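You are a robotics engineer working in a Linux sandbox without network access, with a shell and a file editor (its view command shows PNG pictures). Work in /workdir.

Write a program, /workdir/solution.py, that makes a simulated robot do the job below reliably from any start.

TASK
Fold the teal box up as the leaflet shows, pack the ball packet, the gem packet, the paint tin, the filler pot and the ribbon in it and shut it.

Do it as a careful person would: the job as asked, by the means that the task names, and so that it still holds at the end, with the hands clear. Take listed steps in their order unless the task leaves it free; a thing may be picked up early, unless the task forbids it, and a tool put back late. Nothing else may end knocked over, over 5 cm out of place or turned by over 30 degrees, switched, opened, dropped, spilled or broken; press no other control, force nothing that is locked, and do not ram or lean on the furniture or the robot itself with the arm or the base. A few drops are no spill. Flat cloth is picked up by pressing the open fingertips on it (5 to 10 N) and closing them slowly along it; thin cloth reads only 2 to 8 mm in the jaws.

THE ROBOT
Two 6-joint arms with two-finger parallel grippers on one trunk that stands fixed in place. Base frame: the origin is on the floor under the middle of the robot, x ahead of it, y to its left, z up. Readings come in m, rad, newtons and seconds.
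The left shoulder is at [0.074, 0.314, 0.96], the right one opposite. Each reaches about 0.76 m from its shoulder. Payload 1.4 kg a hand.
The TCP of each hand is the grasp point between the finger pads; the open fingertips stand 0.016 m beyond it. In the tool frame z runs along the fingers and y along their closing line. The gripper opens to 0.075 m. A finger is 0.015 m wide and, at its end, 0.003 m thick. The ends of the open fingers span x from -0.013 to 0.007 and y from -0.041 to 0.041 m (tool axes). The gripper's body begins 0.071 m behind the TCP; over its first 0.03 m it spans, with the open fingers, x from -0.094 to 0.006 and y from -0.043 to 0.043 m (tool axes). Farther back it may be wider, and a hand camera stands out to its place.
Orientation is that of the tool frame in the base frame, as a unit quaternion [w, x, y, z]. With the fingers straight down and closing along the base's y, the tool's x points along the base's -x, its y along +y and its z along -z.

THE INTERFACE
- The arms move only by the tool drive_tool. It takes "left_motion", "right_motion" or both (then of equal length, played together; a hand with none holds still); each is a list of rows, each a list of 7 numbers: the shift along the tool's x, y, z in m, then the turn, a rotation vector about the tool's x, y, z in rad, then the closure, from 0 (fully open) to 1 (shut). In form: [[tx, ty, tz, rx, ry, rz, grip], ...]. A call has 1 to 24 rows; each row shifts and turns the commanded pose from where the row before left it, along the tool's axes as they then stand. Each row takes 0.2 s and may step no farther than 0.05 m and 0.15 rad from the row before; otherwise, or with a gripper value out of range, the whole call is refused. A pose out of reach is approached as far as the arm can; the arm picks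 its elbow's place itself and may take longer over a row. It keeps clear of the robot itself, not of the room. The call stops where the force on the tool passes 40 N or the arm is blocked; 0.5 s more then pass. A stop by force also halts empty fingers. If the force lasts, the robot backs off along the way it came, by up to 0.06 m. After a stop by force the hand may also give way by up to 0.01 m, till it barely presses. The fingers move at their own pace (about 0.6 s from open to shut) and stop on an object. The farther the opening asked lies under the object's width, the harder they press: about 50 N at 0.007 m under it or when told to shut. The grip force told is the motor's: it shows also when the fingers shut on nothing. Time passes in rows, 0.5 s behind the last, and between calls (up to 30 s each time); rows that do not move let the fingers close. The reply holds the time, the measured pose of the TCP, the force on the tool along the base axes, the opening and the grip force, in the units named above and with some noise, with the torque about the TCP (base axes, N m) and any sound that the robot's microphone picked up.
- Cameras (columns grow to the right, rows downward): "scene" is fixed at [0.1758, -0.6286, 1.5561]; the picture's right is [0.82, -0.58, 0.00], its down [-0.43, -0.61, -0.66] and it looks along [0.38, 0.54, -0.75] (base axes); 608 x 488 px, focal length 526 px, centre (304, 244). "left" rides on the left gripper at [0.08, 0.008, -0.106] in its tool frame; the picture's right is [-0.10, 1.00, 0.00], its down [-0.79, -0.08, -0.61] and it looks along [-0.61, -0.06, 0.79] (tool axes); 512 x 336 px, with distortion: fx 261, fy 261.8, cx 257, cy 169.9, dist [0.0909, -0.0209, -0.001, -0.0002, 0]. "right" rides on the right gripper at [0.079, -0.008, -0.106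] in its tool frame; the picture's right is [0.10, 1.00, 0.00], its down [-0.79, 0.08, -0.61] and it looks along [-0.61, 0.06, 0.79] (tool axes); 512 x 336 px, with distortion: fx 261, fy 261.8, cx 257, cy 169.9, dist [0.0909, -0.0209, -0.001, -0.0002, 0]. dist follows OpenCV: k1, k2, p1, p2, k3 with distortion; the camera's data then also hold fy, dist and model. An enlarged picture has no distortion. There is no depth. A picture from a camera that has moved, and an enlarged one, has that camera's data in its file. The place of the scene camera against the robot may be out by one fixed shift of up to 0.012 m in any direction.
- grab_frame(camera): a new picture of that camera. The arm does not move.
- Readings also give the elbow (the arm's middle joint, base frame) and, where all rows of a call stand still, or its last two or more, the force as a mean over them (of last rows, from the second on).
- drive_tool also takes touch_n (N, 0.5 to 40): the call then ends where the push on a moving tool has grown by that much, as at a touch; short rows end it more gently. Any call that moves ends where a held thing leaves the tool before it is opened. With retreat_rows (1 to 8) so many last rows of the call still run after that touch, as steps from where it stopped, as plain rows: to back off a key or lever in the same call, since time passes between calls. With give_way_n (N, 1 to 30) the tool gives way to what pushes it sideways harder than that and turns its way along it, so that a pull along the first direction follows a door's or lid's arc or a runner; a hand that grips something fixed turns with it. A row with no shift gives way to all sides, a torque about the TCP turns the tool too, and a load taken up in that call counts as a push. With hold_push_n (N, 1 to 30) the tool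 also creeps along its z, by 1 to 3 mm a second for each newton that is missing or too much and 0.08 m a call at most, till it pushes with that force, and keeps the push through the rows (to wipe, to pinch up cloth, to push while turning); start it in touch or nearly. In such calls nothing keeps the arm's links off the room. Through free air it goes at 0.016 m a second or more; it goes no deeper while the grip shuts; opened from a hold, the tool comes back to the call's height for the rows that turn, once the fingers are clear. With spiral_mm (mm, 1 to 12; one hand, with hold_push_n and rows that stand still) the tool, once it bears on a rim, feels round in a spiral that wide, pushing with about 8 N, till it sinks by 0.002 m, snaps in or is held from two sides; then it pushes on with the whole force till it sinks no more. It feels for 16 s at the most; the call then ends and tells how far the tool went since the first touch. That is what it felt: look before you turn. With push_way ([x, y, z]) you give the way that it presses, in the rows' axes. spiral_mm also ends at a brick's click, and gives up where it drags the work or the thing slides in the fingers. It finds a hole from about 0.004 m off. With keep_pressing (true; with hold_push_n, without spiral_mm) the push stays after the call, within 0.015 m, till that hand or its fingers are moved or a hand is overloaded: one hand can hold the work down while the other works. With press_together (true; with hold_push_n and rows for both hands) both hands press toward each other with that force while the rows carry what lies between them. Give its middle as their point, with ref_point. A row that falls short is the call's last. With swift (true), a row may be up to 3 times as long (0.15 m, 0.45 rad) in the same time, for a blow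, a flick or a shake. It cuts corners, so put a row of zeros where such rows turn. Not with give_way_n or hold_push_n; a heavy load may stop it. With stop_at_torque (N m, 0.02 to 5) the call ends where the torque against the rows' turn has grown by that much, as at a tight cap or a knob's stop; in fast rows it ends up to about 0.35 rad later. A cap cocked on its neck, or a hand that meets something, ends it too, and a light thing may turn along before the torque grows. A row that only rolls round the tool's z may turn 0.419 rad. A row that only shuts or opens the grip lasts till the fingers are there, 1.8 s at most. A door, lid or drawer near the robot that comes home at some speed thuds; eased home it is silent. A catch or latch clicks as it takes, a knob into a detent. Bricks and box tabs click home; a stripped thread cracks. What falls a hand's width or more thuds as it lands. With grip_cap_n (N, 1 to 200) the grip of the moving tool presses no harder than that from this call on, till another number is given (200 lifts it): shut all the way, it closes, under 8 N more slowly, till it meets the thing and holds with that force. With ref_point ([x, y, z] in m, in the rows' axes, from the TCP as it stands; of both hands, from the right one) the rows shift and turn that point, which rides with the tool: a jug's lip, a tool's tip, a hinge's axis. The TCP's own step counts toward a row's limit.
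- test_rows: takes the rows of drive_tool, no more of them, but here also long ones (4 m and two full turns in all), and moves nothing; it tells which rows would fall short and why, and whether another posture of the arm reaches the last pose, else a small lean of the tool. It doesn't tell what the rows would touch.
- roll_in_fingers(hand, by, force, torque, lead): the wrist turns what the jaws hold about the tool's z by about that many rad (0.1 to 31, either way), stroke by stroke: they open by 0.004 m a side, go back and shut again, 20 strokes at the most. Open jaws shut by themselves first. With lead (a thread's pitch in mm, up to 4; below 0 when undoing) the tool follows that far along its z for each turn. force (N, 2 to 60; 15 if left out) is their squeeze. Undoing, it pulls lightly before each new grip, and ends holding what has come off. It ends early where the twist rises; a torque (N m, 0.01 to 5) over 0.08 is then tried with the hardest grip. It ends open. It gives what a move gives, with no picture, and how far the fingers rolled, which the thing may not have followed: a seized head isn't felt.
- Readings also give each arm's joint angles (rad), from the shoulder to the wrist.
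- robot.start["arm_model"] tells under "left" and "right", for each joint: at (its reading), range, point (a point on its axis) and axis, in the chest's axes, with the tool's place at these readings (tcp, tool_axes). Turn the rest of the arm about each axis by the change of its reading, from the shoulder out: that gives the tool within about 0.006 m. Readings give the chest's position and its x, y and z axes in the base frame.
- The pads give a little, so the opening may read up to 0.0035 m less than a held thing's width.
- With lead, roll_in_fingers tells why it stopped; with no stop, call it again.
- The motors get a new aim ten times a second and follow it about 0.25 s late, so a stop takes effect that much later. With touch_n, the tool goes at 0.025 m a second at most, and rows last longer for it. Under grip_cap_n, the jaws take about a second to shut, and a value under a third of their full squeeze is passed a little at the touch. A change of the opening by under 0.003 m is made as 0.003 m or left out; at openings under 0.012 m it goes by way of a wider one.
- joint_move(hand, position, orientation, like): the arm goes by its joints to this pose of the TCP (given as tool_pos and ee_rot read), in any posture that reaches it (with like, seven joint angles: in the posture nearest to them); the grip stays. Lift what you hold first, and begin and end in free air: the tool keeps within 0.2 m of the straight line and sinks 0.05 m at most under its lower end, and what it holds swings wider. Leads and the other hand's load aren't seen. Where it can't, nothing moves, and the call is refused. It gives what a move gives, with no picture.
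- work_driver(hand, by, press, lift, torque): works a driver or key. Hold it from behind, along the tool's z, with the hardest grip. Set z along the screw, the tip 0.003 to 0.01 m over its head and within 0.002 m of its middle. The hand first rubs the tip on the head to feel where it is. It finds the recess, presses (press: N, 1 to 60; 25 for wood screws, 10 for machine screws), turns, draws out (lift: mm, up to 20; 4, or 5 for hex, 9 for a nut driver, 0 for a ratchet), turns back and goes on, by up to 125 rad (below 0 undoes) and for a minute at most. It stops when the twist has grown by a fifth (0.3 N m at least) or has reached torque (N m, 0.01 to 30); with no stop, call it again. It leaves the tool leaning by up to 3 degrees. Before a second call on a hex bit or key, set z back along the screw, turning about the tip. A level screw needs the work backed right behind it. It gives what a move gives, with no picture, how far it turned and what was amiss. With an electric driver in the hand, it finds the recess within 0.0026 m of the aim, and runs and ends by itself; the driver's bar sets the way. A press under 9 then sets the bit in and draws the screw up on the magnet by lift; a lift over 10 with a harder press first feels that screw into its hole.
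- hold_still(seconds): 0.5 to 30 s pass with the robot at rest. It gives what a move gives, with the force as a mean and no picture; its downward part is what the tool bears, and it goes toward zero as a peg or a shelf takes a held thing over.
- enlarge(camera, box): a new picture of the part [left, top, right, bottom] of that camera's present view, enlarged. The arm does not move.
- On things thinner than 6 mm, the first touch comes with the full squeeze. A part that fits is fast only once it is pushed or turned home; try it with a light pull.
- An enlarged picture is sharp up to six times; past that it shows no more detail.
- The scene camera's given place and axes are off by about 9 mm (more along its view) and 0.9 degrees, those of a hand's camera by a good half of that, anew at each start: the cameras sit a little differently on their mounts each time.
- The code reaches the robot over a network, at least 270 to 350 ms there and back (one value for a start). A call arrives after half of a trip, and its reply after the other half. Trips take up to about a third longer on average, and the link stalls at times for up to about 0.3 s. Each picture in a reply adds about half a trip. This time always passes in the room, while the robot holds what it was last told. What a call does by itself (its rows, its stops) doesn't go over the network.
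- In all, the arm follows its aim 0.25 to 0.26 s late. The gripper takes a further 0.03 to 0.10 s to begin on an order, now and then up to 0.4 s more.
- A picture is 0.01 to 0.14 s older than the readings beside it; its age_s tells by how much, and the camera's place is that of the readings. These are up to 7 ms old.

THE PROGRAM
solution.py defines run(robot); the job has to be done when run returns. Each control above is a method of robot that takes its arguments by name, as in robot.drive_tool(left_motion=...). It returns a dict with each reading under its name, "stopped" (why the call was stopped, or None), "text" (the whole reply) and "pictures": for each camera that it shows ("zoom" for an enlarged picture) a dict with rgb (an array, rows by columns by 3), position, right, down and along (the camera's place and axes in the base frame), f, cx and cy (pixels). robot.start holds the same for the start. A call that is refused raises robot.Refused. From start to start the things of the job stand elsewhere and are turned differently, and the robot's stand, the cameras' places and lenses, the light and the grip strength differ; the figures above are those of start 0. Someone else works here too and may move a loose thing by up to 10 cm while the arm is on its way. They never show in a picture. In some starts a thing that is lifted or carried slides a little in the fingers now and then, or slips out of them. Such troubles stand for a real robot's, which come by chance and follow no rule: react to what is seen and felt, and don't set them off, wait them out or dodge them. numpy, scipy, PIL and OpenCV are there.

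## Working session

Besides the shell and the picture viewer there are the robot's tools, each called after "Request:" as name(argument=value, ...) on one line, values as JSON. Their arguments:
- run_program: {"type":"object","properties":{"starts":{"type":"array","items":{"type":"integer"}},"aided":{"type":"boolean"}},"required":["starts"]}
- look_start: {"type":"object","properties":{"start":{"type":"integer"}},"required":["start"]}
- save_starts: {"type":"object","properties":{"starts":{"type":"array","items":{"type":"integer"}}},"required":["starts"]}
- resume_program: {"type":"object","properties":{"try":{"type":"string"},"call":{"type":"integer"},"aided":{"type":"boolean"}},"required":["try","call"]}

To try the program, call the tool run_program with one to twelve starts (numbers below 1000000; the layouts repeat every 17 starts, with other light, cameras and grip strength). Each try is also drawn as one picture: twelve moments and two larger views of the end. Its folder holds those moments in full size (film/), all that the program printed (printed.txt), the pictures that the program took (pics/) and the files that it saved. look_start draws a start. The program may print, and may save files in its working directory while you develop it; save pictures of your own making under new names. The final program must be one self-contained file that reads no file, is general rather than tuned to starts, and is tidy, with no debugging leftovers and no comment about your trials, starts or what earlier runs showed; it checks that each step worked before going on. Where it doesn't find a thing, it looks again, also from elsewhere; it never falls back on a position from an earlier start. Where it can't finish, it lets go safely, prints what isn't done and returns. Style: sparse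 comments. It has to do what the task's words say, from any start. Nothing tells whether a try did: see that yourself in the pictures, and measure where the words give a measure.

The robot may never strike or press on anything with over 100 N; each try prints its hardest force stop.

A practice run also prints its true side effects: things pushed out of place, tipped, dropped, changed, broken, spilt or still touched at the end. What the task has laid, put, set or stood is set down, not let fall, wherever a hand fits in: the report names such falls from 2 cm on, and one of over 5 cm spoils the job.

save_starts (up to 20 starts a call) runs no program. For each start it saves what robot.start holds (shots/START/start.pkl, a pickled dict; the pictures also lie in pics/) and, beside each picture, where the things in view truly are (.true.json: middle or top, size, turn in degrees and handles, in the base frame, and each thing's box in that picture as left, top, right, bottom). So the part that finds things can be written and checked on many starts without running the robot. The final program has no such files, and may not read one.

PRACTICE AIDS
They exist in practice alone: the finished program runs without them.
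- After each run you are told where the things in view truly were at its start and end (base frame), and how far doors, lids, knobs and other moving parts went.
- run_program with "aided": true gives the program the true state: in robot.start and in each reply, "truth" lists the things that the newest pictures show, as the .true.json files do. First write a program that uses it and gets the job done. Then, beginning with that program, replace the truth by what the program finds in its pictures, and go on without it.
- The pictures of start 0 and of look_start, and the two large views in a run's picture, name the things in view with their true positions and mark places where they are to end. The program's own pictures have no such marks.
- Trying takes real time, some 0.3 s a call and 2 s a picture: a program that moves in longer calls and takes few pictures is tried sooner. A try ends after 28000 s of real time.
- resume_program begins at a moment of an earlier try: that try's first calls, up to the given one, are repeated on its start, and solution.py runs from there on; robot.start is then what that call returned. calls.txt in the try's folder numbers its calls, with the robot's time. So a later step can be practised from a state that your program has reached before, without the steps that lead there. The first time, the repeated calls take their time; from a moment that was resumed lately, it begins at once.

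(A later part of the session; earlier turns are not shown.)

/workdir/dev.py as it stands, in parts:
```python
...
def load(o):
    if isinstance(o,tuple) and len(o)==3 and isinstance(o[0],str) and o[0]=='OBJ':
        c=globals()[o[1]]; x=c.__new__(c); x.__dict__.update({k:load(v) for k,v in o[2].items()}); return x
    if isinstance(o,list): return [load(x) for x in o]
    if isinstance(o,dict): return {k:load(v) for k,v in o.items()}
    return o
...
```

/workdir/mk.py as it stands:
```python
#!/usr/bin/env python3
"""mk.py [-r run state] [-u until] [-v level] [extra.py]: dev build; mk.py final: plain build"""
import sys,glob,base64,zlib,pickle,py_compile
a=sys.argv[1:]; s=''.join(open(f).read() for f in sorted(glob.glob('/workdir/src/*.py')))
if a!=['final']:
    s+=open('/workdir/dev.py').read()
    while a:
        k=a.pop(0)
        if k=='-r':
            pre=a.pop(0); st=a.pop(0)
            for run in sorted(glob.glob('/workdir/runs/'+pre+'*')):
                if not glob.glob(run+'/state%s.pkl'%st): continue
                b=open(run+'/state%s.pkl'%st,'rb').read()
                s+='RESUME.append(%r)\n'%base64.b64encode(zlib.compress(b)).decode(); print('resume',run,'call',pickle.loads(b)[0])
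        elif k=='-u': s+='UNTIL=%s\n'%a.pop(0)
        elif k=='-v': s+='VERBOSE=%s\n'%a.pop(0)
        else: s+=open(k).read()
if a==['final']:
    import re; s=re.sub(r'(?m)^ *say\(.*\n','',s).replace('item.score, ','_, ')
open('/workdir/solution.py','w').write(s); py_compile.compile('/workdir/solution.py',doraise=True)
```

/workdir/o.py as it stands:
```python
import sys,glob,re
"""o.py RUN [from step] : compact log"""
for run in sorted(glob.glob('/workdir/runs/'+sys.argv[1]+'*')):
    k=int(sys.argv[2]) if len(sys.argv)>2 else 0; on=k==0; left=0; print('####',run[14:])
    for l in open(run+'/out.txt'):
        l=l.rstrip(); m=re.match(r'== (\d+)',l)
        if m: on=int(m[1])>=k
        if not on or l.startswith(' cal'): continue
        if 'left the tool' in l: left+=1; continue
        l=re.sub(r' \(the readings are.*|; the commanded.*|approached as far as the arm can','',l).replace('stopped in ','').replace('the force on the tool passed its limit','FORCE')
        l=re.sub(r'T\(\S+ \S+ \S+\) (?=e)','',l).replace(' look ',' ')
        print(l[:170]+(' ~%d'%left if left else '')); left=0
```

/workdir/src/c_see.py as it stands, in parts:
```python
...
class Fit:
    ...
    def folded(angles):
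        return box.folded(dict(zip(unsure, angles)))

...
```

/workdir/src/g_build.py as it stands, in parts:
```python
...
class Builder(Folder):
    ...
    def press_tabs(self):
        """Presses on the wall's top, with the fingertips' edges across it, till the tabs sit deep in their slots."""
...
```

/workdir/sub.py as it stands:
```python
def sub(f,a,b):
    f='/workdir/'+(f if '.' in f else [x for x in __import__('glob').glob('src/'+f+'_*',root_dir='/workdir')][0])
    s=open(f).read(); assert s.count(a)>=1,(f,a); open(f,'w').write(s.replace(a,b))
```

```bash
cd /workdir; python3 o.py 088_start122 6 | cut -c1-200 | sed -n '1,50p'; for r in runs/088_* runs/086_*; do echo $r $(grep -c "dragged" $r/out.txt) $(grep -E "heard" $r/out.txt | tr -s ' ' | cut -c1-40 | tr '\n' ' '); done
```

```text
#### 088_start122
== 6 the inner wall #312 t=671
  #329 roll [50, 45, 58, 56] [ 0.9  3.1 -0.5] T(0.382 -0.184 0) front 63 top 62 near 86 nfe 86 nbe 88 ffe 82 fbe 86
  #330 roll [65, 42, 52, 56] [-0.2 -1.2 -0.3] T(0.382 -0.184 0) front 75 top 62 near 86 nfe 88 nbe 88 far 78 ffe 86
  #331 roll [80, 41, 46, 55] [-0.5 -3.4  1.4] T(0.382 -0.184 0) front 84 top 60 near 86 nfe 89 nbe 88 far 78 ffe 94
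  #332 roll [89, 41, 40, 55] [-0.9 -1.5  0.8] T(0.382 -0.184 0) front 91 top 59 inner 3 near 86 nfe 93 nbe 88 far 80 ffe 103
  #333 roll [89, 42, 28, 56] [-0.  -1.6  1.8] T(0.383 -0.185 0) front 91 top 66 inner 7 near 86 nfe 94 nbe 88 far 82 ffe 105
  #334 roll [89, 42, 18, 56] [ 1.2 -2.3  5.1] T(0.383 -0.185 0) front 91 top 70 inner 10 near 87 nfe 95 nbe 88 far 84 ffe 106
  #335 roll [89, 38, 14, 55] [ 2.1 -3.   5.7] T(0.383 -0.185 0) front 91 top 74 inner 15 near 87 nfe 96 nbe 88 far 86 ffe 106
  #336 roll [89, 30, 12, 50] [ 1.9  0.1 -3.9] T(0.383 -0.185 0) top 72 inner 49 near 87 nfe 94 nbe 88 far 88 ffe 93
  #337 roll [89, 25, 8, 44] [ -3.8   3.1 -17.4] T(0.381 -0.184 0 tilt1) front 88 top 76 inner 69 near 88 nfe 89 nbe 88 far 88 ffe 89
  #354 closed 0.0092 12.3 T(0.383 -0.182 -1 tilt2) top 73 inner 107 near 88 nbe 88 far 88 ~3
  #355 dragged 13 26 T(0.381 -0.184 0) top 74 inner 107 near 88 nbe 87 far 88
  #359 closed 0.0088 24.2 T(0.381 -0.183 0 tilt1) top 74 inner 106 near 88 nbe 88
  #360 dragged 18 32 T(0.380 -0.184 0) top 74 inner 106 near 88 nbe 87 far 88
  #364 closed 0.0088 28.0 T(0.380 -0.184 0 tilt1) top 75 inner 105 near 88 nbe 87
  #365 dragged 10 26 T(0.380 -0.184 -1) top 75 inner 105 near 88 nbe 87
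  #369 closed 0.0088 35.9 T(0.380 -0.183 0 tilt1) top 75 inner 105 near 88 nbe 87
  #370 dragged 24 36 T(0.380 -0.183 0) top 75 inner 105 near 88 nbe 87
  #373 lock_tabs T(0.380 -0.184 -1) top 75 inner 104 near 88 nbe 87
 #381 r n52 0.62 BAD e(7 -2 -0.7 z-0.2) front 50/90 top 80/75 inner 99/104 near 76/88
 #381 r n64 0.84 UNSHOWN e(7 -3 -0.4 z0.1) front 55/90 top 77/75 inner 0/104 nfe 77/90 far 81/88
 #385 r n179 0.84 e(8 -1 -0.8 z-1.9) front 92/90 top 80/75 inner 99/104 near 82/88
 #385 r n232 0.80 UNSHOWN e(4 -1 0.2 z-1.7) front 89/90 top 80/75 inner 0/104 nfe 77/90 far 80/88 ffe 78/90
 #387 r n131 0.76 e(-2 2 -0.3 z1.0) front 95/90 top 80/75 inner 99/104 near 75/88 nbe 91/86
 #387 r n182 0.82 UNSHOWN e(4 -2 -0.4 z-1.6) front 89/90 top 110/75 inner 1/104 nfe 78/90 nbe 90/86 far 81/88 ffe 79/90
 #389 r n118 0.96 e(4 -1 -0.3 z-0.5) front 92/90 top 80/75 inner 99/104 near 81/88
 #389 r n156 0.96 e(4 -1 -0.3 z-2.0) front 89/90 top 37/75 inner 0/104 nfe 77/90 ffe 78/90
 #391 r n89 0.57 BAD e(5 -2 0.2 z-0.1) top 38/75 inner 1/104 nfe 78/90 ffe 78/90
  ! #398 heard: click, click
  #399 pressed 0 [-0.4 81.9 57.4] T(0.357 -0.187 4) top 89 inner 90 nbe 86 fbe 86
  #401 released T(0.357 -0.187 4) top 89 inner 90 nbe 86 fbe 86
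== 7 the back wall #401 t=860
 #403 r n59 0.78 BAD e(5 -15 0.1 z0.2) top 38/89 inner 1/90 nfe 77/90 ffe 78/90
 #416 r n53 0.75 BAD e(5 -19 -0.4 z0.3) top 38/89 inner 1/90 nfe 77/90 ffe 78/90
 #432 r n67 0.99 UNSHOWN e(6 0 0.1 z0.2) top 37/89 inner 0/90 back 45/21 nfe 77/90 ffe 78/90
 #435 r n225 0.85 e(4 -1 -0.1 z-0.5) top 39/89 back 19/21
== 8 the wings and the flap #435 t=928
 #439 l n94 0.59 BAD e(7 -4 -0.2 z1.3) top 39/89 inner 1/90 nfe 77/90 ffe 78/90
 #470 r n135 0.94 e(5 -2 0.1 z-0.7) top 39/89 inner 1/92 back -1/? nfe 77/90 nw 17/20 ffe 78/90
 #491 r n106 1.00 e(6 -2 -0.3 z-1.0) top 39/89 inner 1/92 nfe 77/90 nw 75/76 ffe 78/90
 #510 r n94 0.94 e(7 -3 -0.6 z-0.7) top 39/89 inner 1/92 nfe 77/90 nw 94/95 ffe 78/90
 #530 r n144 0.94 e(5 -3 -0.6 z0.1) top 39/89 inner 1/92 nfe 77/90 ffe 78/90 fw 2/2
 #547 r n126 0.89 e(5 -3 -0.6 z-0.1) top 39/89 inner 1/92 nfe 77/90 ffe 78/90 fw 8/7
 #565 r n130 0.91 e(4 -3 -0.4 z0.1) top 39/89 inner 1/92 nfe 77/90 ffe 78/90 fw 25/24
 #584 r n157 0.92 e(4 -2 -0.1 z-0.1) top 39/89 inner 1/92 nfe 77/90 ffe 78/90 fw 86/87
 #603 r n177 0.94 e(5 -3 -0.6 z-0.7) top 39/89 inner 1/92 nfe 77/90 ffe 78/90 fw 92/93
 #623 r n138 0.95 e(5 -3 -1.0 z-0.6) top 39/88 inner 1/92 flap 18/18 nfe 77/90 ffe 78/90
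A pinch is broken off: the card isn't in the fingers
 #641 r n120 0.82 e(5 1 -1.0 z-0.0) top 39/89 inner 1/92 flap 35/39 nfe 77/90 ffe 78/90
runs/088_start120 4 ! #393 heard: click, click
runs/088_start121 2 ! #353 heard: click, click
runs/088_start122 4 ! #398 heard: click, click
runs/088_start123 1 ! #353 heard: click, click
runs/088_start124 2 ! #352 heard: click, click
runs/088_start125 0 ! #349 heard: click, click | stopped in
runs/088_start130 2 ! #352 heard: click, click
runs/088_start135 1 ! #389 heard: click, click
runs/086_start102 1 ! #345 heard: click, click
runs/086_start103 0 ! #334 heard: click, click | stopped in
runs/086_start105 4 ! #360 heard: click, click
runs/086_start107 4 ! #379 heard: click, click
runs/086_start109 0 ! #341 heard: click, click | stopped in
runs/086_start110 1 ! #349 heard: click, click
runs/086_start111 1 ! #386 heard: click, click
runs/086_start112 0 ! #374 heard: click, click
runs/086_start114 1 ! #411 heard: click, click
runs/086_start115 1 ! #343 heard: click, click
runs/086_start116 4 ! #359 heard: click, click
runs/086_start117 2 ! #405 heard: click, click
```

```bash
cd /workdir; for r in runs/088_*; do echo $r; grep -E "lock_tabs|pressed|released" $r/out.txt | cut -c1-120; done; grep -E "#37[04]|#386" runs/088_start120/out.txt | cut -c1-100
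```

```text
runs/088_start120
  #362 lock_tabs T(0.387 -0.154 -1 tilt1) top 74 inner 105 near 88 nbe 86 far 88 fbe 86
  #394 pressed 0 [ 0.2 82.3 61. ] T(0.356 -0.156 6) top 90 inner 89 nbe 86 fbe 86
  #396 released T(0.356 -0.156 6) top 90 inner 89 nbe 86 fbe 86
runs/088_start121
  #355 lock_tabs T(0.404 -0.065 -1) top 80 inner 99 nbe 87 fbe 88
  #373 pressed 0 [-0.1 83.1 57. ] T(0.401 -0.060 0) top 90 inner 90 nbe 87 fbe 88
  #375 released T(0.401 -0.060 0) top 90 inner 90 nbe 87 fbe 88
runs/088_start122
  #373 lock_tabs T(0.380 -0.184 -1) top 75 inner 104 near 88 nbe 87
  #399 pressed 0 [-0.4 81.9 57.4] T(0.357 -0.187 4) top 89 inner 90 nbe 86 fbe 86
  #401 released T(0.357 -0.187 4) top 89 inner 90 nbe 86 fbe 86
runs/088_start123
  #357 lock_tabs T(0.380 -0.055 0) top 81 inner 98 nbe 87 fbe 88
  #374 pressed 0 [-0.  81.9 57.9] T(0.379 -0.052 1) top 91 inner 88 nbe 87 fbe 88
  #376 released T(0.379 -0.052 1) top 91 inner 88 nbe 87 fbe 88
runs/088_start124
  #355 lock_tabs T(0.378 -0.044 0) top 81 inner 98 nbe 88 fbe 87
  #373 pressed 8 [ 0.  81.2 56.6] T(0.376 -0.042 0) top 87 inner 93 nbe 88 fbe 87
  #375 released T(0.376 -0.042 0) top 87 inner 92 nbe 88 fbe 87
runs/088_start125
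  #354 lock_tabs T(0.423 -0.025 -1) top 80 inner 99 nbe 87 fbe 88
  #372 pressed 8 [-0.3 84.8 56.6] T(0.421 -0.025 0) top 90 inner 90 nbe 87 fbe 88
  #374 released T(0.421 -0.026 0) top 90 inner 90 nbe 87 fbe 88
runs/088_start130
  #356 lock_tabs T(0.370 -0.129 0) top 81 inner 98 nbe 87 fbe 88
  #373 pressed 0 [ 1.  82.5 56.4] T(0.369 -0.127 0) top 90 inner 89 fbe 88
  #375 released T(0.369 -0.128 0) top 90 inner 89 fbe 88
runs/088_start135
  #392 lock_tabs T(0.399 -0.040 0) top 80 inner 99 nbe 88 fbe 87
  #410 pressed 0 [ 1.2 82.4 56.6] T(0.398 -0.041 0) top 90 inner 90 nbe 88 fbe 87
  #412 released T(0.398 -0.041 0) top 90 inner 90 nbe 88 fbe 87
 look #370 r n18 0.26 BAD T(0.356 -0.156 6) e(31 -1 -4.0 z-0.2) front 30/90 top 80/74 inner 99/105 n
 look #370 r n56 0.79 BAD T(0.356 -0.156 6) e(18 -4 -0.6 z0.7) front 55/90 top 77/74 inner 0/105 far
 look #374 r n160 0.73 T(0.356 -0.156 6) e(22 -2 -1.5 z-0.3) front 93/90 top 80/74 inner 99/105 near
 look #374 r n193 0.78 UNSHOWN T(0.356 -0.156 6) e(16 -2 -0.1 z0.6) front 89/90 top 80/74 inner 0/10
 look #386 r n145 0.66 T(0.356 -0.156 6) e(16 -3 -0.6 z-0.4) front 90/90 top 80/74 inner 99/105 near
 look #386 r n200 0.93 T(0.356 -0.156 6) e(16 -3 -0.2 z-1.0) front 89/90 top 103/74 inner 0/105 far 
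```

```bash
cd /workdir; cat > /tmp/c1.py <<'E'
import pickle,sys,numpy as np
np.set_printoptions(suppress=True,precision=3,linewidth=200)
C=pickle.load(open('runs/%s/calls.pkl'%sys.argv[1],'rb'))
for n,name,kw,r in C:
    if int(sys.argv[2])<=n<=int(sys.argv[3]):
        b=[t for t in r.get('truth',[]) if t['name']=='teal box']
        print(n,name,[ (k,len(v)) for k,v in kw.items() if isinstance(v,list)],'R',np.array(r.get('right_tool_pos',[])),r.get('right_gripper_width'),np.array(r.get('right_ft_force',[])),'L',np.array(r.get('left_tool_pos',[])),r.get('left_gripper_width'),[(t['centre'],t['yaw'],t['tilt']) for t in b])
E
python3 /tmp/c1.py 088_start120 360 374; python3 /tmp/c1.py 088_start122 372 385
```

```text
360 drive_tool [('left_motion', 8)] R [ 0.306 -0.184  0.789] 0.0021 [ 0.  -0.5  1.3] L [ 0.365 -0.068  0.778] 0.0087 [([0.387, -0.153, 0.741], 179.0, 0)]
361 drive_tool [('left_motion', 1)] R [ 0.305 -0.184  0.789] 0.0021 [-0.8 -0.9  2.4] L [ 0.359 -0.061  0.764] 0.0399 [([0.387, -0.153, 0.742], 179.0, 1)]
362 drive_tool [('left_motion', 6)] R [ 0.305 -0.184  0.789] 0.0021 [-0.1 -0.3  1.6] L [ 0.367 -0.086  0.855] 0.0747 [([0.387, -0.154, 0.742], 179.0, 1)]
363 joint_move [('position', 3), ('orientation', 4)] R [ 0.305 -0.184  0.789] 0.0021 [-0.7  0.1  1.1] L [ 0.367 -0.086  0.855] 0.0747 [([0.387, -0.154, 0.742], 179.0, 1)]
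364 drive_tool [('left_motion', 24)] R [ 0.305 -0.184  0.789] 0.0021 [ 0.2 -0.2  2. ] L [0.419 0.329 0.947] 0.0747 [([0.388, -0.154, 0.743], 179.0, 1)]
365 drive_tool [('left_motion', 15)] R [ 0.305 -0.184  0.789] 0.0021 [ 0.5 -0.4  1.2] L [0.272 0.48  0.974] 0.0747 [([0.388, -0.154, 0.743], 179.0, 1)]
366 drive_tool [('right_motion', 2)] R [ 0.3   -0.183  0.789] 0.0021 [ 0.5 -1.9 14.7] L [0.272 0.48  0.974] 0.0747 [([0.385, -0.152, 0.744], -180.0, 2)]
367 drive_tool [('right_motion', 1)] R [ 0.299 -0.183  0.789] 0.0021 [ 1.5 -1.4 14.2] L [0.272 0.48  0.974] 0.0747 [([0.384, -0.151, 0.744], -179.0, 2)]
368 drive_tool [('right_motion', 3)] R [ 0.292 -0.182  0.79 ] 0.03 [ 0.1 -2.9 14.1] L [0.272 0.48  0.974] 0.0747 [([0.385, -0.15, 0.741], -179.0, 0)]
369 drive_tool [('right_motion', 2)] R [ 0.268 -0.204  0.811] 0.03 [-0.4  1.6 -1.7] L [0.272 0.48  0.974] 0.0747 [([0.356, -0.156, 0.742], -174.0, 0)]
370 grab_frame [] R [] None [] L [] None [([0.356, -0.156, 0.742], -174.0, 0)]
371 joint_move [('position', 3), ('orientation', 4)] R [ 0.269 -0.204  0.812] 0.03 [ 0.  -0.2  0.3] L [0.272 0.48  0.974] 0.0747 [([0.356, -0.156, 0.742], -174.0, 0)]
372 drive_tool [('right_motion', 24)] R [ 0.326 -0.071  0.872] 0.03 [-4.1 -3.7 -1.1] L [0.272 0.48  0.974] 0.0747 [([0.356, -0.156, 0.742], -174.0, 0)]
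373 drive_tool [('right_motion', 3)] R [ 0.324 -0.053  0.879] 0.0 [ 0.1 -0.8  0.6] L [0.272 0.48  0.974] 0.0747 [([0.356, -0.156, 0.742], -174.0, 0)]
374 grab_frame [] R [] None [] L [] None [([0.356, -0.156, 0.742], -174.0, 0)]
372 drive_tool [('left_motion', 1)] R [ 0.296 -0.213  0.793] 0.002 [ 1.2 -0.9  1.1] L [ 0.357 -0.081  0.759] 0.0396 [([0.38, -0.183, 0.742], 180.0, 0)]
373 drive_tool [('left_motion', 6)] R [ 0.296 -0.213  0.793] 0.002 [ 1.3 -0.1  0.5] L [ 0.368 -0.11   0.854] 0.0748 [([0.38, -0.184, 0.742], 179.0, 0)]
374 joint_move [('position', 3), ('orientation', 4)] R [ 0.296 -0.213  0.793] 0.002 [1.2 0.1 0.1] L [ 0.369 -0.11   0.855] 0.0748 [([0.38, -0.184, 0.742], 179.0, 0)]
375 drive_tool [('left_motion', 24)] R [ 0.296 -0.212  0.793] 0.002 [0.5 0.4 0.1] L [0.435 0.307 0.943] 0.0748 [([0.38, -0.184, 0.742], 179.0, 0)]
376 drive_tool [('left_motion', 16)] R [ 0.296 -0.213  0.793] 0.002 [-0.4  0.2  0.5] L [0.285 0.474 0.974] 0.0748 [([0.38, -0.184, 0.742], 179.0, 1)]
377 drive_tool [('right_motion', 1)] R [ 0.292 -0.212  0.793] 0.002 [ 2.5 -1.7 12.3] L [0.285 0.474 0.974] 0.0748 [([0.379, -0.183, 0.743], 180.0, 1)]
378 drive_tool [('right_motion', 1)] R [ 0.291 -0.212  0.793] 0.002 [ 1.3 -0.2 12.3] L [0.285 0.474 0.974] 0.0748 [([0.378, -0.182, 0.744], -179.0, 2)]
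379 drive_tool [('right_motion', 3)] R [ 0.283 -0.211  0.794] 0.03 [-0.3 -0.2 12.5] L [0.285 0.474 0.974] 0.0748 [([0.378, -0.181, 0.741], -179.0, 0)]
380 drive_tool [('right_motion', 2)] R [ 0.267 -0.234  0.816] 0.03 [-0.9  0.9 -1.8] L [0.285 0.474 0.974] 0.0748 [([0.357, -0.187, 0.741], -176.0, 0)]
381 grab_frame [] R [] None [] L [] None [([0.357, -0.187, 0.741], -176.0, 0)]
382 joint_move [('position', 3), ('orientation', 4)] R [ 0.267 -0.233  0.816] 0.03 [0.2 0.6 0.1] L [0.285 0.474 0.974] 0.0748 [([0.357, -0.187, 0.741], -176.0, 0)]
383 drive_tool [('right_motion', 24)] R [ 0.319 -0.089  0.877] 0.03 [-1.7 -1.7 -0.8] L [0.285 0.474 0.974] 0.0748 [([0.357, -0.187, 0.741], -176.0, 0)]
384 drive_tool [('right_motion', 2)] R [ 0.318 -0.079  0.881] 0.0 [-1.6 -1.7 -0.4] L [0.285 0.474 0.974] 0.0748 [([0.357, -0.187, 0.741], -176.0, 0)]
385 grab_frame [] R [] None [] L [] None [([0.357, -0.187, 0.741], -176.0, 0)]
```

```bash
cd /workdir; python3 /tmp/c1.py 088_start130 356 366;  python3 - <<'E'
import pickle,numpy as np
np.set_printoptions(suppress=True,precision=3,linewidth=200)
for run,a,b in (('088_start120',363,370),('088_start130',357,365)):
  for n,name,kw,r in pickle.load(open('runs/%s/calls.pkl'%run,'rb')):
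    if a<=n<=b and 'right_motion' in kw: print(n,np.array(kw['right_motion']),r['right_joint angles'],r['right_ee_rot'])
E
```

```text
356 drive_tool [('left_motion', 6)] R [ 0.287 -0.164  0.783] 0.002 [ 0.2  0.2 -0.2] L [ 0.354 -0.06   0.855] 0.075 [([0.37, -0.129, 0.742], 180.0, 0)]
357 joint_move [('position', 3), ('orientation', 4)] R [ 0.287 -0.164  0.783] 0.002 [ 0.  -0.6  0.9] L [ 0.354 -0.06   0.854] 0.075 [([0.37, -0.129, 0.742], 180.0, 0)]
358 drive_tool [('left_motion', 24)] R [ 0.287 -0.164  0.783] 0.002 [0.5 0.5 0. ] L [0.41  0.344 0.948] 0.075 [([0.37, -0.129, 0.742], 180.0, 0)]
359 drive_tool [('left_motion', 12)] R [ 0.287 -0.164  0.783] 0.002 [ 0.3 -0.1  1.3] L [0.299 0.48  0.973] 0.075 [([0.37, -0.128, 0.742], 180.0, 0)]
360 drive_tool [('right_motion', 1)] R [ 0.286 -0.164  0.783] 0.002 [ 0.6 -0.3  0.6] L [0.299 0.48  0.973] 0.075 [([0.369, -0.128, 0.742], -180.0, 0)]
361 drive_tool [('right_motion', 1)] R [ 0.285 -0.163  0.783] 0.002 [0.9 0.  0. ] L [0.299 0.48  0.973] 0.075 [([0.369, -0.128, 0.742], -180.0, 0)]
362 drive_tool [('right_motion', 3)] R [ 0.283 -0.163  0.783] 0.03 [ 1.6 -0.2 -0.6] L [0.299 0.48  0.973] 0.075 [([0.369, -0.127, 0.742], -180.0, 0)]
363 drive_tool [('right_motion', 2)] R [ 0.279 -0.184  0.821] 0.03 [ 0.4  0.8 -2.7] L [0.299 0.48  0.973] 0.075 [([0.369, -0.127, 0.742], -180.0, 0)]
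364 grab_frame [] R [] None [] L [] None [([0.369, -0.127, 0.742], -180.0, 0)]
365 joint_move [('position', 3), ('orientation', 4)] R [ 0.278 -0.184  0.821] 0.03 [-0.4 -0.2 -0.1] L [0.299 0.48  0.973] 0.075 [([0.369, -0.127, 0.742], -180.0, 0)]
366 drive_tool [('right_motion', 24)] R [ 0.36  -0.082  0.864] 0.03 [-4.6 -4.  -0.5] L [0.298 0.48  0.973] 0.075 [([0.369, -0.127, 0.742], -180.0, 0)]
366 [[-0.006 -0.02   0.008  0.067 -0.025  0.012  1.   ]
 [-0.006 -0.019  0.009  0.067 -0.025  0.012  1.   ]] [-0.028, 0.417, 0.0, 2.445, 0.339, 1.028, 1.489] [-0.2, 0.668, 0.694, 0.181]
367 [[-0.001 -0.002 -0.001  0.006  0.002  0.004  1.   ]] [-0.03, 0.417, 0.0, 2.449, 0.337, 1.026, 1.48] [-0.2, 0.665, 0.696, 0.182]
368 [[0.  0.  0.  0.  0.  0.  0.6]
 [0.  0.  0.  0.  0.  0.  0.6]
 [0.  0.  0.  0.  0.  0.  0.6]] [-0.033, 0.421, 0.0, 2.456, 0.356, 1.012, 1.47] [-0.215, 0.664, 0.693, 0.178]
369 [[ 0.001 -0.002 -0.022  0.001  0.008 -0.001  0.6  ]
 [ 0.001 -0.002 -0.023  0.001  0.008 -0.001  0.6  ]] [-0.105, 0.335, 0.0, 2.435, 0.607, 1.073, 1.381] [-0.237, 0.673, 0.689, 0.129]
360 [[ 0.003  0.008  0.001 -0.031  0.018  0.001  1.   ]] [0.387, 0.173, 0.0, 2.55, 0.171, 1.093, -1.138] [-0.198, 0.687, -0.677, -0.175]
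361 [[-0.001  0.002  0.    -0.002 -0.004  0.007  1.   ]] [0.391, 0.173, 0.0, 2.55, 0.171, 1.093, -1.134] [-0.197, 0.688, -0.677, -0.175]
362 [[0.  0.  0.  0.  0.  0.  0.6]
 [0.  0.  0.  0.  0.  0.  0.6]
 [0.  0.  0.  0.  0.  0.  0.6]] [0.393, 0.173, 0.0, 2.552, 0.173, 1.093, -1.129] [-0.194, 0.686, -0.678, -0.178]
363 [[-0.001 -0.    -0.023  0.001 -0.     0.     0.6  ]
 [-0.    -0.    -0.023  0.001 -0.     0.     0.6  ]] [0.307, 0.021, 0.0, 2.501, 0.447, 1.068, -1.227] [-0.185, 0.685, -0.68, -0.185]
```

```bash
cd /workdir; python3 - <<'E'
import pickle,numpy as np
np.set_printoptions(suppress=True,precision=3,linewidth=200)
for run,a,b in (('088_start120',302,370),('088_start122',312,381),('088_start130',300,365)):
  print(run)
  for n,name,kw,r in pickle.load(open('runs/%s/calls.pkl'%run,'rb')):
    if a<=n<=b and ('right_motion' in kw or kw.get('hand')=='right'): print(n,name,len(kw.get('right_motion',[])),np.array(kw.get('right_motion',[[0]*7])).sum(0)[:6],np.array(r['right_joint angles']),r['right_tool_pos'],r['right_ft_force'],r['right_gripper_width'])
E
grep -n '  !' runs/088_start120/out.txt runs/088_start122/out.txt | cut -c1-220
```

```text
088_start120
304 drive_tool 24 [-0.022 -0.175 -0.051 -0.545  0.411  1.489] [-0.672  0.162  0.     2.262  0.939  1.009  0.771] [0.2834, -0.3316, 0.8885] [2.3, -0.3, -0.3] 0.0405
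305 drive_tool 5 [-0.032 -0.014  0.051  0.001  0.001  0.   ] [-0.679  0.33   0.     2.363  0.674  1.005  0.771] [0.281, -0.3304, 0.8292] [0.9, -1.2, 2.3] 0.0363
307 drive_tool 2 [-0.003  0.003  0.053  0.012 -0.018  0.005] [-0.555  0.449  0.     2.428  0.393  0.991  0.922] [0.2984, -0.3061, 0.7883] [-0.6, -0.9, 4.9] 0.0366
308 drive_tool 1 [ 0.    -0.006  0.004  0.023  0.005  0.003] [-0.552  0.461  0.     2.424  0.386  0.974  0.92 ] [0.2997, -0.3041, 0.7877] [0.0, -0.9, 5.9] 0.0366
309 drive_tool 3 [0. 0. 0. 0. 0. 0.] [-0.546  0.459  0.     2.424  0.386  0.965  0.918] [0.301, -0.3021, 0.7892] [-0.2, -0.6, 6.9] 0.0021
310 drive_tool 5 [ 0.     0.01  -0.004  0.218  0.003  0.122] [-0.483  0.55   0.     2.206  0.682  1.059  1.005] [0.3119, -0.304, 0.7956] [-1.2, 0.5, 6.6] 0.0021
311 drive_tool 1 [-0.001 -0.006  0.005  0.03  -0.005  0.015] [-0.48   0.552  0.     2.201  0.688  1.065  1.009] [0.3118, -0.3036, 0.7955] [0.1, -0.7, 9.8] 0.0021
312 drive_tool 11 [ 0.092 -0.006  0.064  0.013 -0.055 -0.017] [-0.056  0.424  0.     2.429  0.344  1.028  1.477] [0.3071, -0.19, 0.7894] [0.7, -5.1, 13.7] 0.0021
313 drive_tool 1 [ 0.002 -0.01   0.004  0.029  0.     0.002] [-0.049  0.419  0.     2.442  0.335  1.028  1.482] [0.3039, -0.1882, 0.7889] [2.7, -6.0, 12.2] 0.0021
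318 drive_tool 1 [ 0.006 -0.001 -0.001  0.002  0.029 -0.004] [-0.038  0.417  0.     2.443  0.326  1.023  1.485] [0.3042, -0.185, 0.7895] [3.6, -6.2, 11.5] 0.0021
328 drive_tool 1 [-0.006  0.001  0.    -0.002 -0.029  0.004] [-0.033  0.419  0.     2.445  0.321  1.028  1.497] [0.3047, -0.1844, 0.7889] [1.4, -2.7, 16.0] 0.0021
366 drive_tool 2 [-0.011 -0.039  0.017  0.135 -0.05   0.023] [-0.028  0.417  0.     2.445  0.339  1.028  1.489] [0.3001, -0.1833, 0.7892] [0.5, -1.9, 14.7] 0.0021
367 drive_tool 1 [-0.001 -0.002 -0.001  0.006  0.002  0.004] [-0.03   0.417  0.     2.449  0.337  1.026  1.48 ] [0.2991, -0.1832, 0.7893] [1.5, -1.4, 14.2] 0.0021
368 drive_tool 3 [0. 0. 0. 0. 0. 0.] [-0.033  0.421  0.     2.456  0.356  1.012  1.47 ] [0.2921, -0.1823, 0.7897] [0.1, -2.9, 14.1] 0.03
369 drive_tool 2 [ 0.003 -0.004 -0.045  0.002  0.016 -0.002] [-0.105  0.335  0.     2.435  0.607  1.073  1.381] [0.2684, -0.2039, 0.811] [-0.4, 1.6, -1.7] 0.03
088_start122
314 drive_tool 24 [-0.036 -0.176 -0.038 -0.514  0.374  1.491] [-0.721  0.328  0.     2.145  0.915  1.025  0.705] [0.3002, -0.3638, 0.8678] [0.2, -0.1, 1.3] 0.0364
315 drive_tool 3 [-0.017 -0.01   0.03   0.     0.     0.   ] [-0.724  0.419  0.     2.197  0.773  1.025  0.705] [0.2984, -0.363, 0.8323] [0.3, -0.2, 0.9] 0.0364
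317 drive_tool 2 [-0.002  0.     0.05  -0.011 -0.014 -0.   ] [-0.637  0.503  0.     2.292  0.515  1.     0.812] [0.3094, -0.3397, 0.7925] [-0.1, -0.1, 1.6] 0.0364
318 drive_tool 1 [-0.    -0.003  0.005  0.004  0.003  0.008] [-0.635  0.508  0.     2.304  0.483  0.981  0.815] [0.312, -0.3379, 0.7909] [-0.4, 1.7, 5.4] 0.0364
319 drive_tool 3 [0. 0. 0. 0. 0. 0.] [-0.635  0.511  0.     2.302  0.48   0.96   0.817] [0.3144, -0.3363, 0.7926] [1.3, -0.5, 5.0] 0.002
320 drive_tool 4 [-0.001  0.01  -0.001  0.202  0.007  0.117] [-0.567  0.595  0.     2.105  0.733  1.065  0.916] [0.3245, -0.337, 0.7961] [-1.4, 0.4, 6.8] 0.002
321 drive_tool 1 [-0.003 -0.006  0.004  0.035 -0.011  0.016] [-0.564  0.597  0.     2.103  0.737  1.073  0.923] [0.3244, -0.3368, 0.7957] [0.1, 0.1, 9.0] 0.002
322 drive_tool 11 [ 0.1   -0.028  0.064  0.033 -0.028 -0.037] [-0.183  0.41   0.     2.445  0.389  1.021  1.314] [0.2999, -0.2191, 0.7928] [1.4, -5.0, 9.4] 0.002
323 drive_tool 1 [ 0.003 -0.01   0.004  0.03   0.006  0.001] [-0.175  0.405  0.     2.457  0.379  1.016  1.316] [0.2973, -0.2162, 0.7928] [2.2, -3.0, 11.5] 0.002
328 drive_tool 1 [ 0.006 -0.002 -0.     0.005  0.029  0.   ] [-0.166  0.403  0.     2.461  0.377  1.009  1.314] [0.2951, -0.2131, 0.7934] [1.2, -2.1, 10.9] 0.002
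338 drive_tool 1 [-0.006  0.002  0.    -0.005 -0.029 -0.   ] [-0.162  0.405  0.     2.461  0.382  1.014  1.312] [0.294, -0.2129, 0.7927] [3.4, -1.7, 10.2] 0.002
377 drive_tool 1 [-0.012 -0.032  0.014  0.117 -0.063  0.034] [-0.161  0.401  0.     2.47   0.379  1.012  1.326] [0.2924, -0.212, 0.7929] [2.5, -1.7, 12.3] 0.002
378 drive_tool 1 [-0.    -0.003 -0.001  0.01   0.004 -0.002] [-0.162  0.401  0.     2.47   0.38   1.012  1.312] [0.2913, -0.2121, 0.793] [1.3, -0.2, 12.3] 0.002
379 drive_tool 3 [0. 0. 0. 0. 0. 0.] [-0.171  0.408  0.     2.475  0.412  1.     1.295] [0.2828, -0.2114, 0.7938] [-0.3, -0.2, 12.5] 0.03
380 drive_tool 2 [ 0.003 -0.002 -0.045 -0.001  0.013 -0.002] [-0.248  0.33   0.     2.429  0.653  1.075  1.21 ] [0.2669, -0.2335, 0.8156] [-0.9, 0.9, -1.8] 0.03
088_start130
301 drive_tool 7 [-0.015  0.029 -0.012  0.574 -0.03  -0.125] [0.51  0.471 0.    2.018 0.445 1.592 0.531] [0.3553, -0.1136, 0.7932] [-2.3, -1.2, 1.8] 0.0022
302 drive_tool 3 [ 0. -0.  0.  0.  0.  0.] [0.51  0.471 0.    2.018 0.445 1.6   0.525] [0.3558, -0.1147, 0.7933] [-0.6, -2.0, 0.1] 0.0401
303 drive_tool 3 [-0.002  0.002 -0.086  0.     0.     0.   ] [0.524 0.278 0.    1.934 0.737 1.606 0.536] [0.3407, -0.1185, 0.8717] [-0.5, -1.4, -1.9] 0.0401
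306 drive_tool 24 [ 0.099 -0.12  -0.044 -0.259 -0.038 -1.046] [-0.03  -0.047  0.     2.241  0.881  1.225 -1.066] [0.297, -0.2869, 0.8852] [2.3, 0.7, -0.3] 0.0401
307 drive_tool 18 [ 0.061  0.02   0.038  0.047 -0.189 -0.552] [-0.319 -0.077  0.     2.566  0.653  1.018 -1.913] [0.2764, -0.3168, 0.8277] [0.1, -0.9, 1.5] 0.0362
309 drive_tool 2 [-0.002  0.     0.053  0.007  0.004 -0.006] [-0.18   0.072  0.     2.674  0.298  1.019 -1.745] [0.2847, -0.2896, 0.7837] [-0.4, -1.2, 1.7] 0.0362
310 drive_tool 1 [-0.001  0.002  0.002 -0.011 -0.001 -0.003] [-0.168  0.079  0.     2.681  0.29   1.019 -1.74 ] [0.2826, -0.2867, 0.7817] [-0.8, 0.1, -0.3] 0.0362
311 drive_tool 3 [0. 0. 0. 0. 0. 0.] [-0.164  0.077  0.     2.681  0.29   1.021 -1.737] [0.2825, -0.2865, 0.7816] [1.4, -0.6, -0.2] 0.002
312 drive_tool 3 [ 0.001 -0.006  0.001 -0.127  0.001  0.074] [-0.141  0.192  0.     2.525  0.459  1.038 -1.71 ] [0.2882, -0.2847, 0.7814] [-2.0, 1.3, 1.0] 0.002
313 drive_tool 1 [ 0.002 -0.    -0.001 -0.004  0.003  0.   ] [-0.143  0.195  0.     2.52   0.466  1.038 -1.712] [0.2886, -0.2857, 0.7811] [-1.1, 1.0, 1.7] 0.002
314 drive_tool 10 [-0.108  0.005  0.061 -0.007 -0.004 -0.016] [ 0.389  0.169  0.     2.559  0.154  1.1   -1.122] [0.2865, -0.1636, 0.7829] [-1.1, -0.7, 2.4] 0.0021
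315 drive_tool 1 [-0.001  0.003 -0.    -0.012 -0.005  0.   ] [ 0.387  0.173  0.     2.553  0.161  1.096 -1.131] [0.2865, -0.1634, 0.7828] [-1.9, -0.6, 3.6] 0.002
320 drive_tool 1 [-0.01  -0.003  0.002  0.004 -0.041 -0.018] [ 0.393  0.173  0.     2.552  0.155  1.072 -1.129] [0.2857, -0.158, 0.7842] [-4.7, -0.2, 1.9] 0.002
330 drive_tool 1 [ 0.01   0.004 -0.002 -0.004  0.041  0.018] [ 0.387  0.175  0.     2.552  0.168  1.093 -1.129] [0.2852, -0.1634, 0.7828] [0.6, 0.1, 2.9] 0.002
360 drive_tool 1 [ 0.003  0.008  0.001 -0.031  0.018  0.001] [ 0.387  0.173  0.     2.55   0.171  1.093 -1.138] [0.2857, -0.1635, 0.7831] [0.6, -0.3, 0.6] 0.002
361 drive_tool 1 [-0.001  0.002  0.    -0.002 -0.004  0.007] [ 0.391  0.173  0.     2.55   0.171  1.093 -1.134] [0.285, -0.1628, 0.7831] [0.9, 0.0, 0.0] 0.002
362 drive_tool 3 [0. 0. 0. 0. 0. 0.] [ 0.393  0.173  0.     2.552  0.173  1.093 -1.129] [0.2833, -0.1628, 0.7826] [1.6, -0.2, -0.6] 0.03
363 drive_tool 2 [-0.001 -0.001 -0.047  0.001 -0.001  0.   ] [ 0.307  0.021  0.     2.501  0.447  1.068 -1.227] [0.2785, -0.1843, 0.8208] [0.4, 0.8, -2.7] 0.03
365 joint_move 0 [0 0 0 0 0 0] [ 0.309  0.021  0.     2.501  0.447  1.068 -1.225] [0.2783, -0.1841, 0.8206] [-0.4, -0.2, -0.1] 0.03
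runs/088_start120/out.txt:8:  ! #116 stopped in row 2 (right hand): the force on the tool passed its limit at 40 N (the readings are from after the stop)
runs/088_start120/out.txt:39:  ! #335 stopped in row 2 (left hand): the held thing left the tool
runs/088_start120/out.txt:40:  ! #337 stopped in row 2 (left hand): the held thing left the tool
runs/088_start120/out.txt:66:  ! #393 heard: click, click
runs/088_start122/out.txt:8:  ! #80 stopped in row 3 (right hand): the held thing left the tool
runs/088_start122/out.txt:11:  ! #131 stopped in row 3 (right hand): the force on the tool passed its limit at 40 N (the readings are from after the stop)
runs/088_start122/out.txt:40:  ! #342 stopped in row 2 (left hand): the held thing left the tool
runs/088_start122/out.txt:41:  ! #345 stopped in row 2 (left hand): the held thing left the tool
runs/088_start122/out.txt:42:  ! #348 stopped in row 2 (left hand): the held thing left the tool
runs/088_start122/out.txt:61:  ! #398 heard: click, click
```

```bash
cd /workdir; python3 - <<'E'
from sub import sub
sub('g','''        self.rivals = [(before.fold, {"front": (20, 95), "top": (30, 130)})]
''','''        self.rivals = [(self.TRAY, {"front": (84, 95)}), (before.fold | self.held[1], {"front": (20, 75), "top": (30, 130)})]
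''')
sub('g','''            if self.box.fold["front"] > 86:
                self.press_tabs()
            if self.locked or last and self.clicks and self.box.fold["front"] > 86:
                return
''','''            # the front wall stands only while the inner wall holds it
            if self.box.fold["front"] > 82:
                self.box = self.box.folded(self.TRAY)
                self.press_tabs()
            if self.locked or last and self.clicks and self.box.fold["front"] > 86:
                self.box = self.box.folded({"top": 88, "inner": 91})
                return
''')
E
cat src/i_shut.py | sed -n '1,/def shove_lid/p'; ./mk.py -r 088_start12[02] 6 -v 2
```

```text
class Closer(Packer):
    """Shuts the lid with the right hand while the left one steadies the box."""

    LID = "back", "lid", "flap"

    def steady(self):
        """The left hand holds the box down with the front wall's top edge in the gap between its fingers."""
        def pose(y, z):
            return self.astride([-0.045, y, z], 58, 0.013, 1)

        for _ in range(3):
            self.hover(self.left, lambda: pose(0.125, 0.095), 0.013)
            self.move(self.left, pose(0.098, 0.051), settle=2)
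            self.move(self.left, pose(0.084, 0.051), speed=0.03, settle=1)
            self.move(self.left, pose(0.084, 0.038), speed=0.03)
            self.move(self.left, pose(0.085, 0.042), force=-9 * Z - Y)
            say('steady', (apply(inv(self.box.pose) @ self.left.pose, TIP) * 1e3))
            if self.left.pose[2, 3] > self.left.want[2, 3] - 0.012:
                return
            self.unsteady()
        raise Trouble("the box can't be steadied")

    def unsteady(self):
        self.move(self.left, self.left.want)
        self.move(self.left, raised(backed(self.left.want, 0.04), 0.015))

    def prop(self):
        """Lifts the lid by its flap so that it stays off the table, in line with the back wall and with the flap half folded."""
        def pose(angles):
            grip = tool([np.sin(lean * RAD), np.cos(lean * RAD), 0], -X, np.array([0.025, -0.325, 0]))
            return self.box.folded(dict(zip(self.LID, angles))).frames["flap"] @ grip

        def now():
            return [self.box.fold[name] for name in self.LID]

        for _ in range(4):
            back, lid, flap = now()
            if back + 0.75 * lid > 15 and flap < 74:
                return
            goal = 84, 0, np.interp(flap, (50, 66, 72, 93), (66, 66, 52, 35))
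            for lean in (15, 22, 30, 38):
                if min(self.right.ease(T) for T in (backed(pose(now()), 0.06), pose(now()), pose(goal))) > 0.07:
                    break
            self.hover(self.right, lambda: backed(pose(now()), 0.06), 0.04)
            self.move(self.right, pose(now()), settle=1)
            start, end = now(), (max(30, back), 0.25 * lid, 62)
            self.unsure = {"back": (0, end[0] + 15), "lid": (min(lid, 0) - 3, lid + 5), "flap": (40, 95)}
            self.grip(self.right, 0.015)
            self.seize()
            self.move(self.right, list(map(pose, np.linspace(start, goal, 10))), force=-2 * Y, speed=0.1)
            self.wait(5)
            self.move(self.right, list(map(pose, np.linspace(goal, end, 8))), speed=0.1)
            self.let_go(0.04, 0.06)
            self.box = self.box.folded(dict(zip(self.LID, end)))
            self.see(self.right)
        raise Trouble("the lid can't be set up for shutting")

    def on_lid(self, back, lid, tilt, depth=22):
        """The open right hand whose rear finger pushes the lid: by its edge while that is low, then on its outer face."""
        panel = Box(np.eye(4), {"back": back, "lid": lid}).frames["lid"]
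        if back + lid < 90 - tilt:
            point = apply(panel, [0, -0.3034, -CARD / 2]) - rot(X * tilt * RAD) @ Z * depth / 1000
        else:
            point = apply(panel, [0, depth / 1000 - 0.3024, -CARD / 2])
        return self.astride(point, -tilt, OPENING, -1, self.lean)

    def tucking(self, lid, tilt, flap, lever, slack=0):
        """Pose and opening of the right hand with one finger on the flap and the other on the lid, or slack from it."""
        frames = Box(np.eye(4), {"back": 85, "lid": lid, "flap": flap}).frames
        point = apply(frames["flap"], [0.01, -0.3024 - lever / 1000, -CARD / 2])
        normal, across = frames["lid"][:3, 2], rot(X * tilt * RAD) @ -Y
        width = (apply(frames["lid"], [0, -0.25, -CARD / 2]) - point) @ normal / (across @ normal)
        width = min(OPENING, width + slack / 1000)
        return self.astride(point, -tilt, width, 1, self.lean), width

    def pushing(self, back, lid):
        slopes = 109, 124, 134, 144, 151
        tilt, depth = (np.interp(back + lid, slopes, values) for values in ((35, 30, 22, 12, 5), (22, 25, 30, 32, 35)))
        return self.on_lid(back, lid, tilt, depth)

    @property
    def slope(self):
        return self.box.fold["back"] + self.box.fold["lid"]

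    def lose_lid(self):
        """From here on the lid may stand anywhere, with its flap free or tucked in."""
        self.box = self.box.folded({"back": 60, "lid": 45})
        self.unsure = {"back": (15, 92), "lid": (-4, 90), "flap": (15, 100)}
        self.rivals = [({"back": 88, "flap": 89, "near wing": 89, "far wing": 89}, {"lid": (70, 96)})]

    def held_up(self, limit):
        lag = self.right.pose[2, 3] - self.right.want[2, 3]
        say('lag', lag)
        return lag > limit

    def overhead(self):
        return raised(self.tucking(71, -9, 114, 25)[0], 0.02)

    def mend_ears(self):
        """Twists a back ear in again that stands out after the packing."""
        self.go(self.right, self.overhead(), OPENING)
        ears = [side + " back ear" for side in SIDES]
        for name in ears:
            self.unsure = {name: (50, 100)}
            self.look(self.right)
            self.unsure = {}
        for name in ears:
            if self.box.fold[name] < 78:
                self.ear(name, 78, 110)

    def swing_lid(self):
        def behind():
            return self.pushing(self.box.fold["back"], self.box.fold["lid"]) @ frame(None, -0.015 * Y)

        # the flap is tucked by what is seen from where the hand then is, as the arm's errors change with its posture
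        self.hover(self.right, self.overhead, OPENING)
        from_above = self.box.pose
        self.hover(self.right, lambda: backed(behind(), 0.06), OPENING)
        self.move(self.right, behind(), speed=0.08, settle=1)
        back, lid = self.box.fold["back"], max(0, self.box.fold["lid"])
        way = [(angle, lid) for angle in np.arange(89, back, -10)[::-1]] + [(89, angle) for angle in np.arange(62, lid, -9)[::-1]]
        self.lose_lid()
        self.move(self.right, [self.pushing(*angles) for angles in way], speed=0.08, settle=1)
        if gap(from_above, self.box.pose)[0] < 0.016:
            self.box = self.box.moved(from_above)

    def shove_lid(self):
resume /workdir/runs/088_start120 call 302
resume /workdir/runs/088_start122 call 312
```

Request:
resume_program(try="088_start120", call=302, aided=true)

```text
start 120: the program ran to its end; ended at 1854 s after 591 calls; force stops 1, the hardest at 40 N; side effects: none; picture: runs/089_start120/film.png
truly, at the start (base frame, m): teal box middle [0.382, -0.198, 0.741], turned 170.0 degrees; ball packet middle [0.508, 0.204, 0.758], turned -39.0 degrees; teal box inside top [0.382, -0.2, 0.743], turned 170.0 degrees; gem packet middle [0.49, 0.117, 0.757], turned -39.0 degrees; paint tin middle [0.375, 0.102, 0.758], turned -39.0 degrees; filler pot middle [0.438, 0.052, 0.758], turned -39.0 degrees; ribbon middle [0.427, 0.167, 0.757], turned -39.0 degrees; teal box right front ear middle [0.294, -0.069, 0.741], turned to -0.0 degrees (shut 90.0, open 0.0); teal box front wall middle [0.401, -0.087, 0.741], turned to -0.0 degrees (shut 90.0, open 0.0); teal box right side middle [0.276, -0.18, 0.741], turned to -0.0 degrees (shut 90.0, open 0.0); teal box wall top middle [0.406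, -0.057, 0.741], turned to -0.0 degrees (shut 90.0, open 0.0); teal box inner wall middle [0.411, -0.028, 0.741], turned to -0.0 degrees (shut 90.0, open 0.0); teal box left front ear middle [0.507, -0.105, 0.741], turned to -0.0 degrees (shut 90.0, open 0.0); teal box right back ear middle [0.257, -0.291, 0.741], turned to 0.0 degrees (shut 90.0, open 0.0); teal box left side middle [0.489, -0.216, 0.741], turned to -0.0 degrees (shut 90.0, open 0.0); teal box back wall middle [0.363, -0.31, 0.741], turned to -0.0 degrees (shut 90.0, open 0.0)
truly, at the end (base frame, m): teal box middle [0.371, -0.163, 0.741], turned -179.0 degrees; ball packet middle [0.411, -0.135, 0.753], turned 1.0 degrees; teal box inside top [0.371, -0.164, 0.743], turned -179.0 degrees; gem packet middle [0.336, -0.167, 0.752], turned -28.0 degrees; paint tin middle [0.339, -0.115, 0.753], turned -97.0 degrees; filler pot middle [0.347, -0.218, 0.753], turned -98.0 degrees; ribbon middle [0.401, -0.187, 0.752], turned -98.0 degrees; teal box right back ear middle [0.321, -0.247, 0.768], turned to 89.5 degrees (shut 90.0, open 0.0); teal box back wall middle [0.373, -0.25, 0.768], turned to 87.8 degrees (shut 90.0, open 0.0); teal box left back ear middle [0.425, -0.245, 0.768], turned to 89.5 degrees (shut 90.0, open 0.0); teal box right lid wing middle [0.295, -0.169, 0.771], turned to 92.3 degrees (shut 90.0, open 0.0); teal box lid middle [0.371, -0.17, 0.791], turned to 94.5 degrees (shut 90.0, open 0.0); teal box right side middle [0.29, -0.164, 0.768], turned to 89.7 degrees (shut 90.0, open 0.0); teal box left lid wing middle [0.448, -0.165, 0.77], turned to 91.3 degrees (shut 90.0, open 0.0); teal box left side middle [0.453, -0.161, 0.768], turned to 89.7 degrees (shut 90.0, open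 0.0); supplies board middle [0.466, 0.151, 0.758], turned -39.0 degrees
truly, parts that move: teal box right front ear turns from 90 (shut) to 0 (open) degrees: -0 at the start, -0.8 to 130.8 on the way, 89.6 at the end; teal box front wall turns from 90 (shut) to 0 (open) degrees: -0 at the start, -3.7 to 90.6 on the way, 89.5 at the end; teal box right side turns from 90 (shut) to 0 (open) degrees: -0 at the start, -0 to 126.5 on the way, 89.7 at the end; teal box wall top turns from 90 (shut) to 0 (open) degrees: -0 at the start, -0.1 to 91.2 on the way, 88.5 at the end; teal box inner wall turns from 90 (shut) to 0 (open) degrees: -0 at the start, -0 to 108.7 on the way, 90.7 at the end; teal box left front ear turns from 90 (shut) to 0 (open) degrees: -0 at the start, -22.5 to 131.3 on the way, 89.6 at the end; teal box right back ear turns from 90 (shut) to 0 (open) degrees: 0 at the start, -1.2 to 148.6 on the way, 89.5 at the end; teal box left side turns from 90 (shut) to 0 (open) degrees: -0 at the start, -0 to 146 on the way, 89.7 at the end
```

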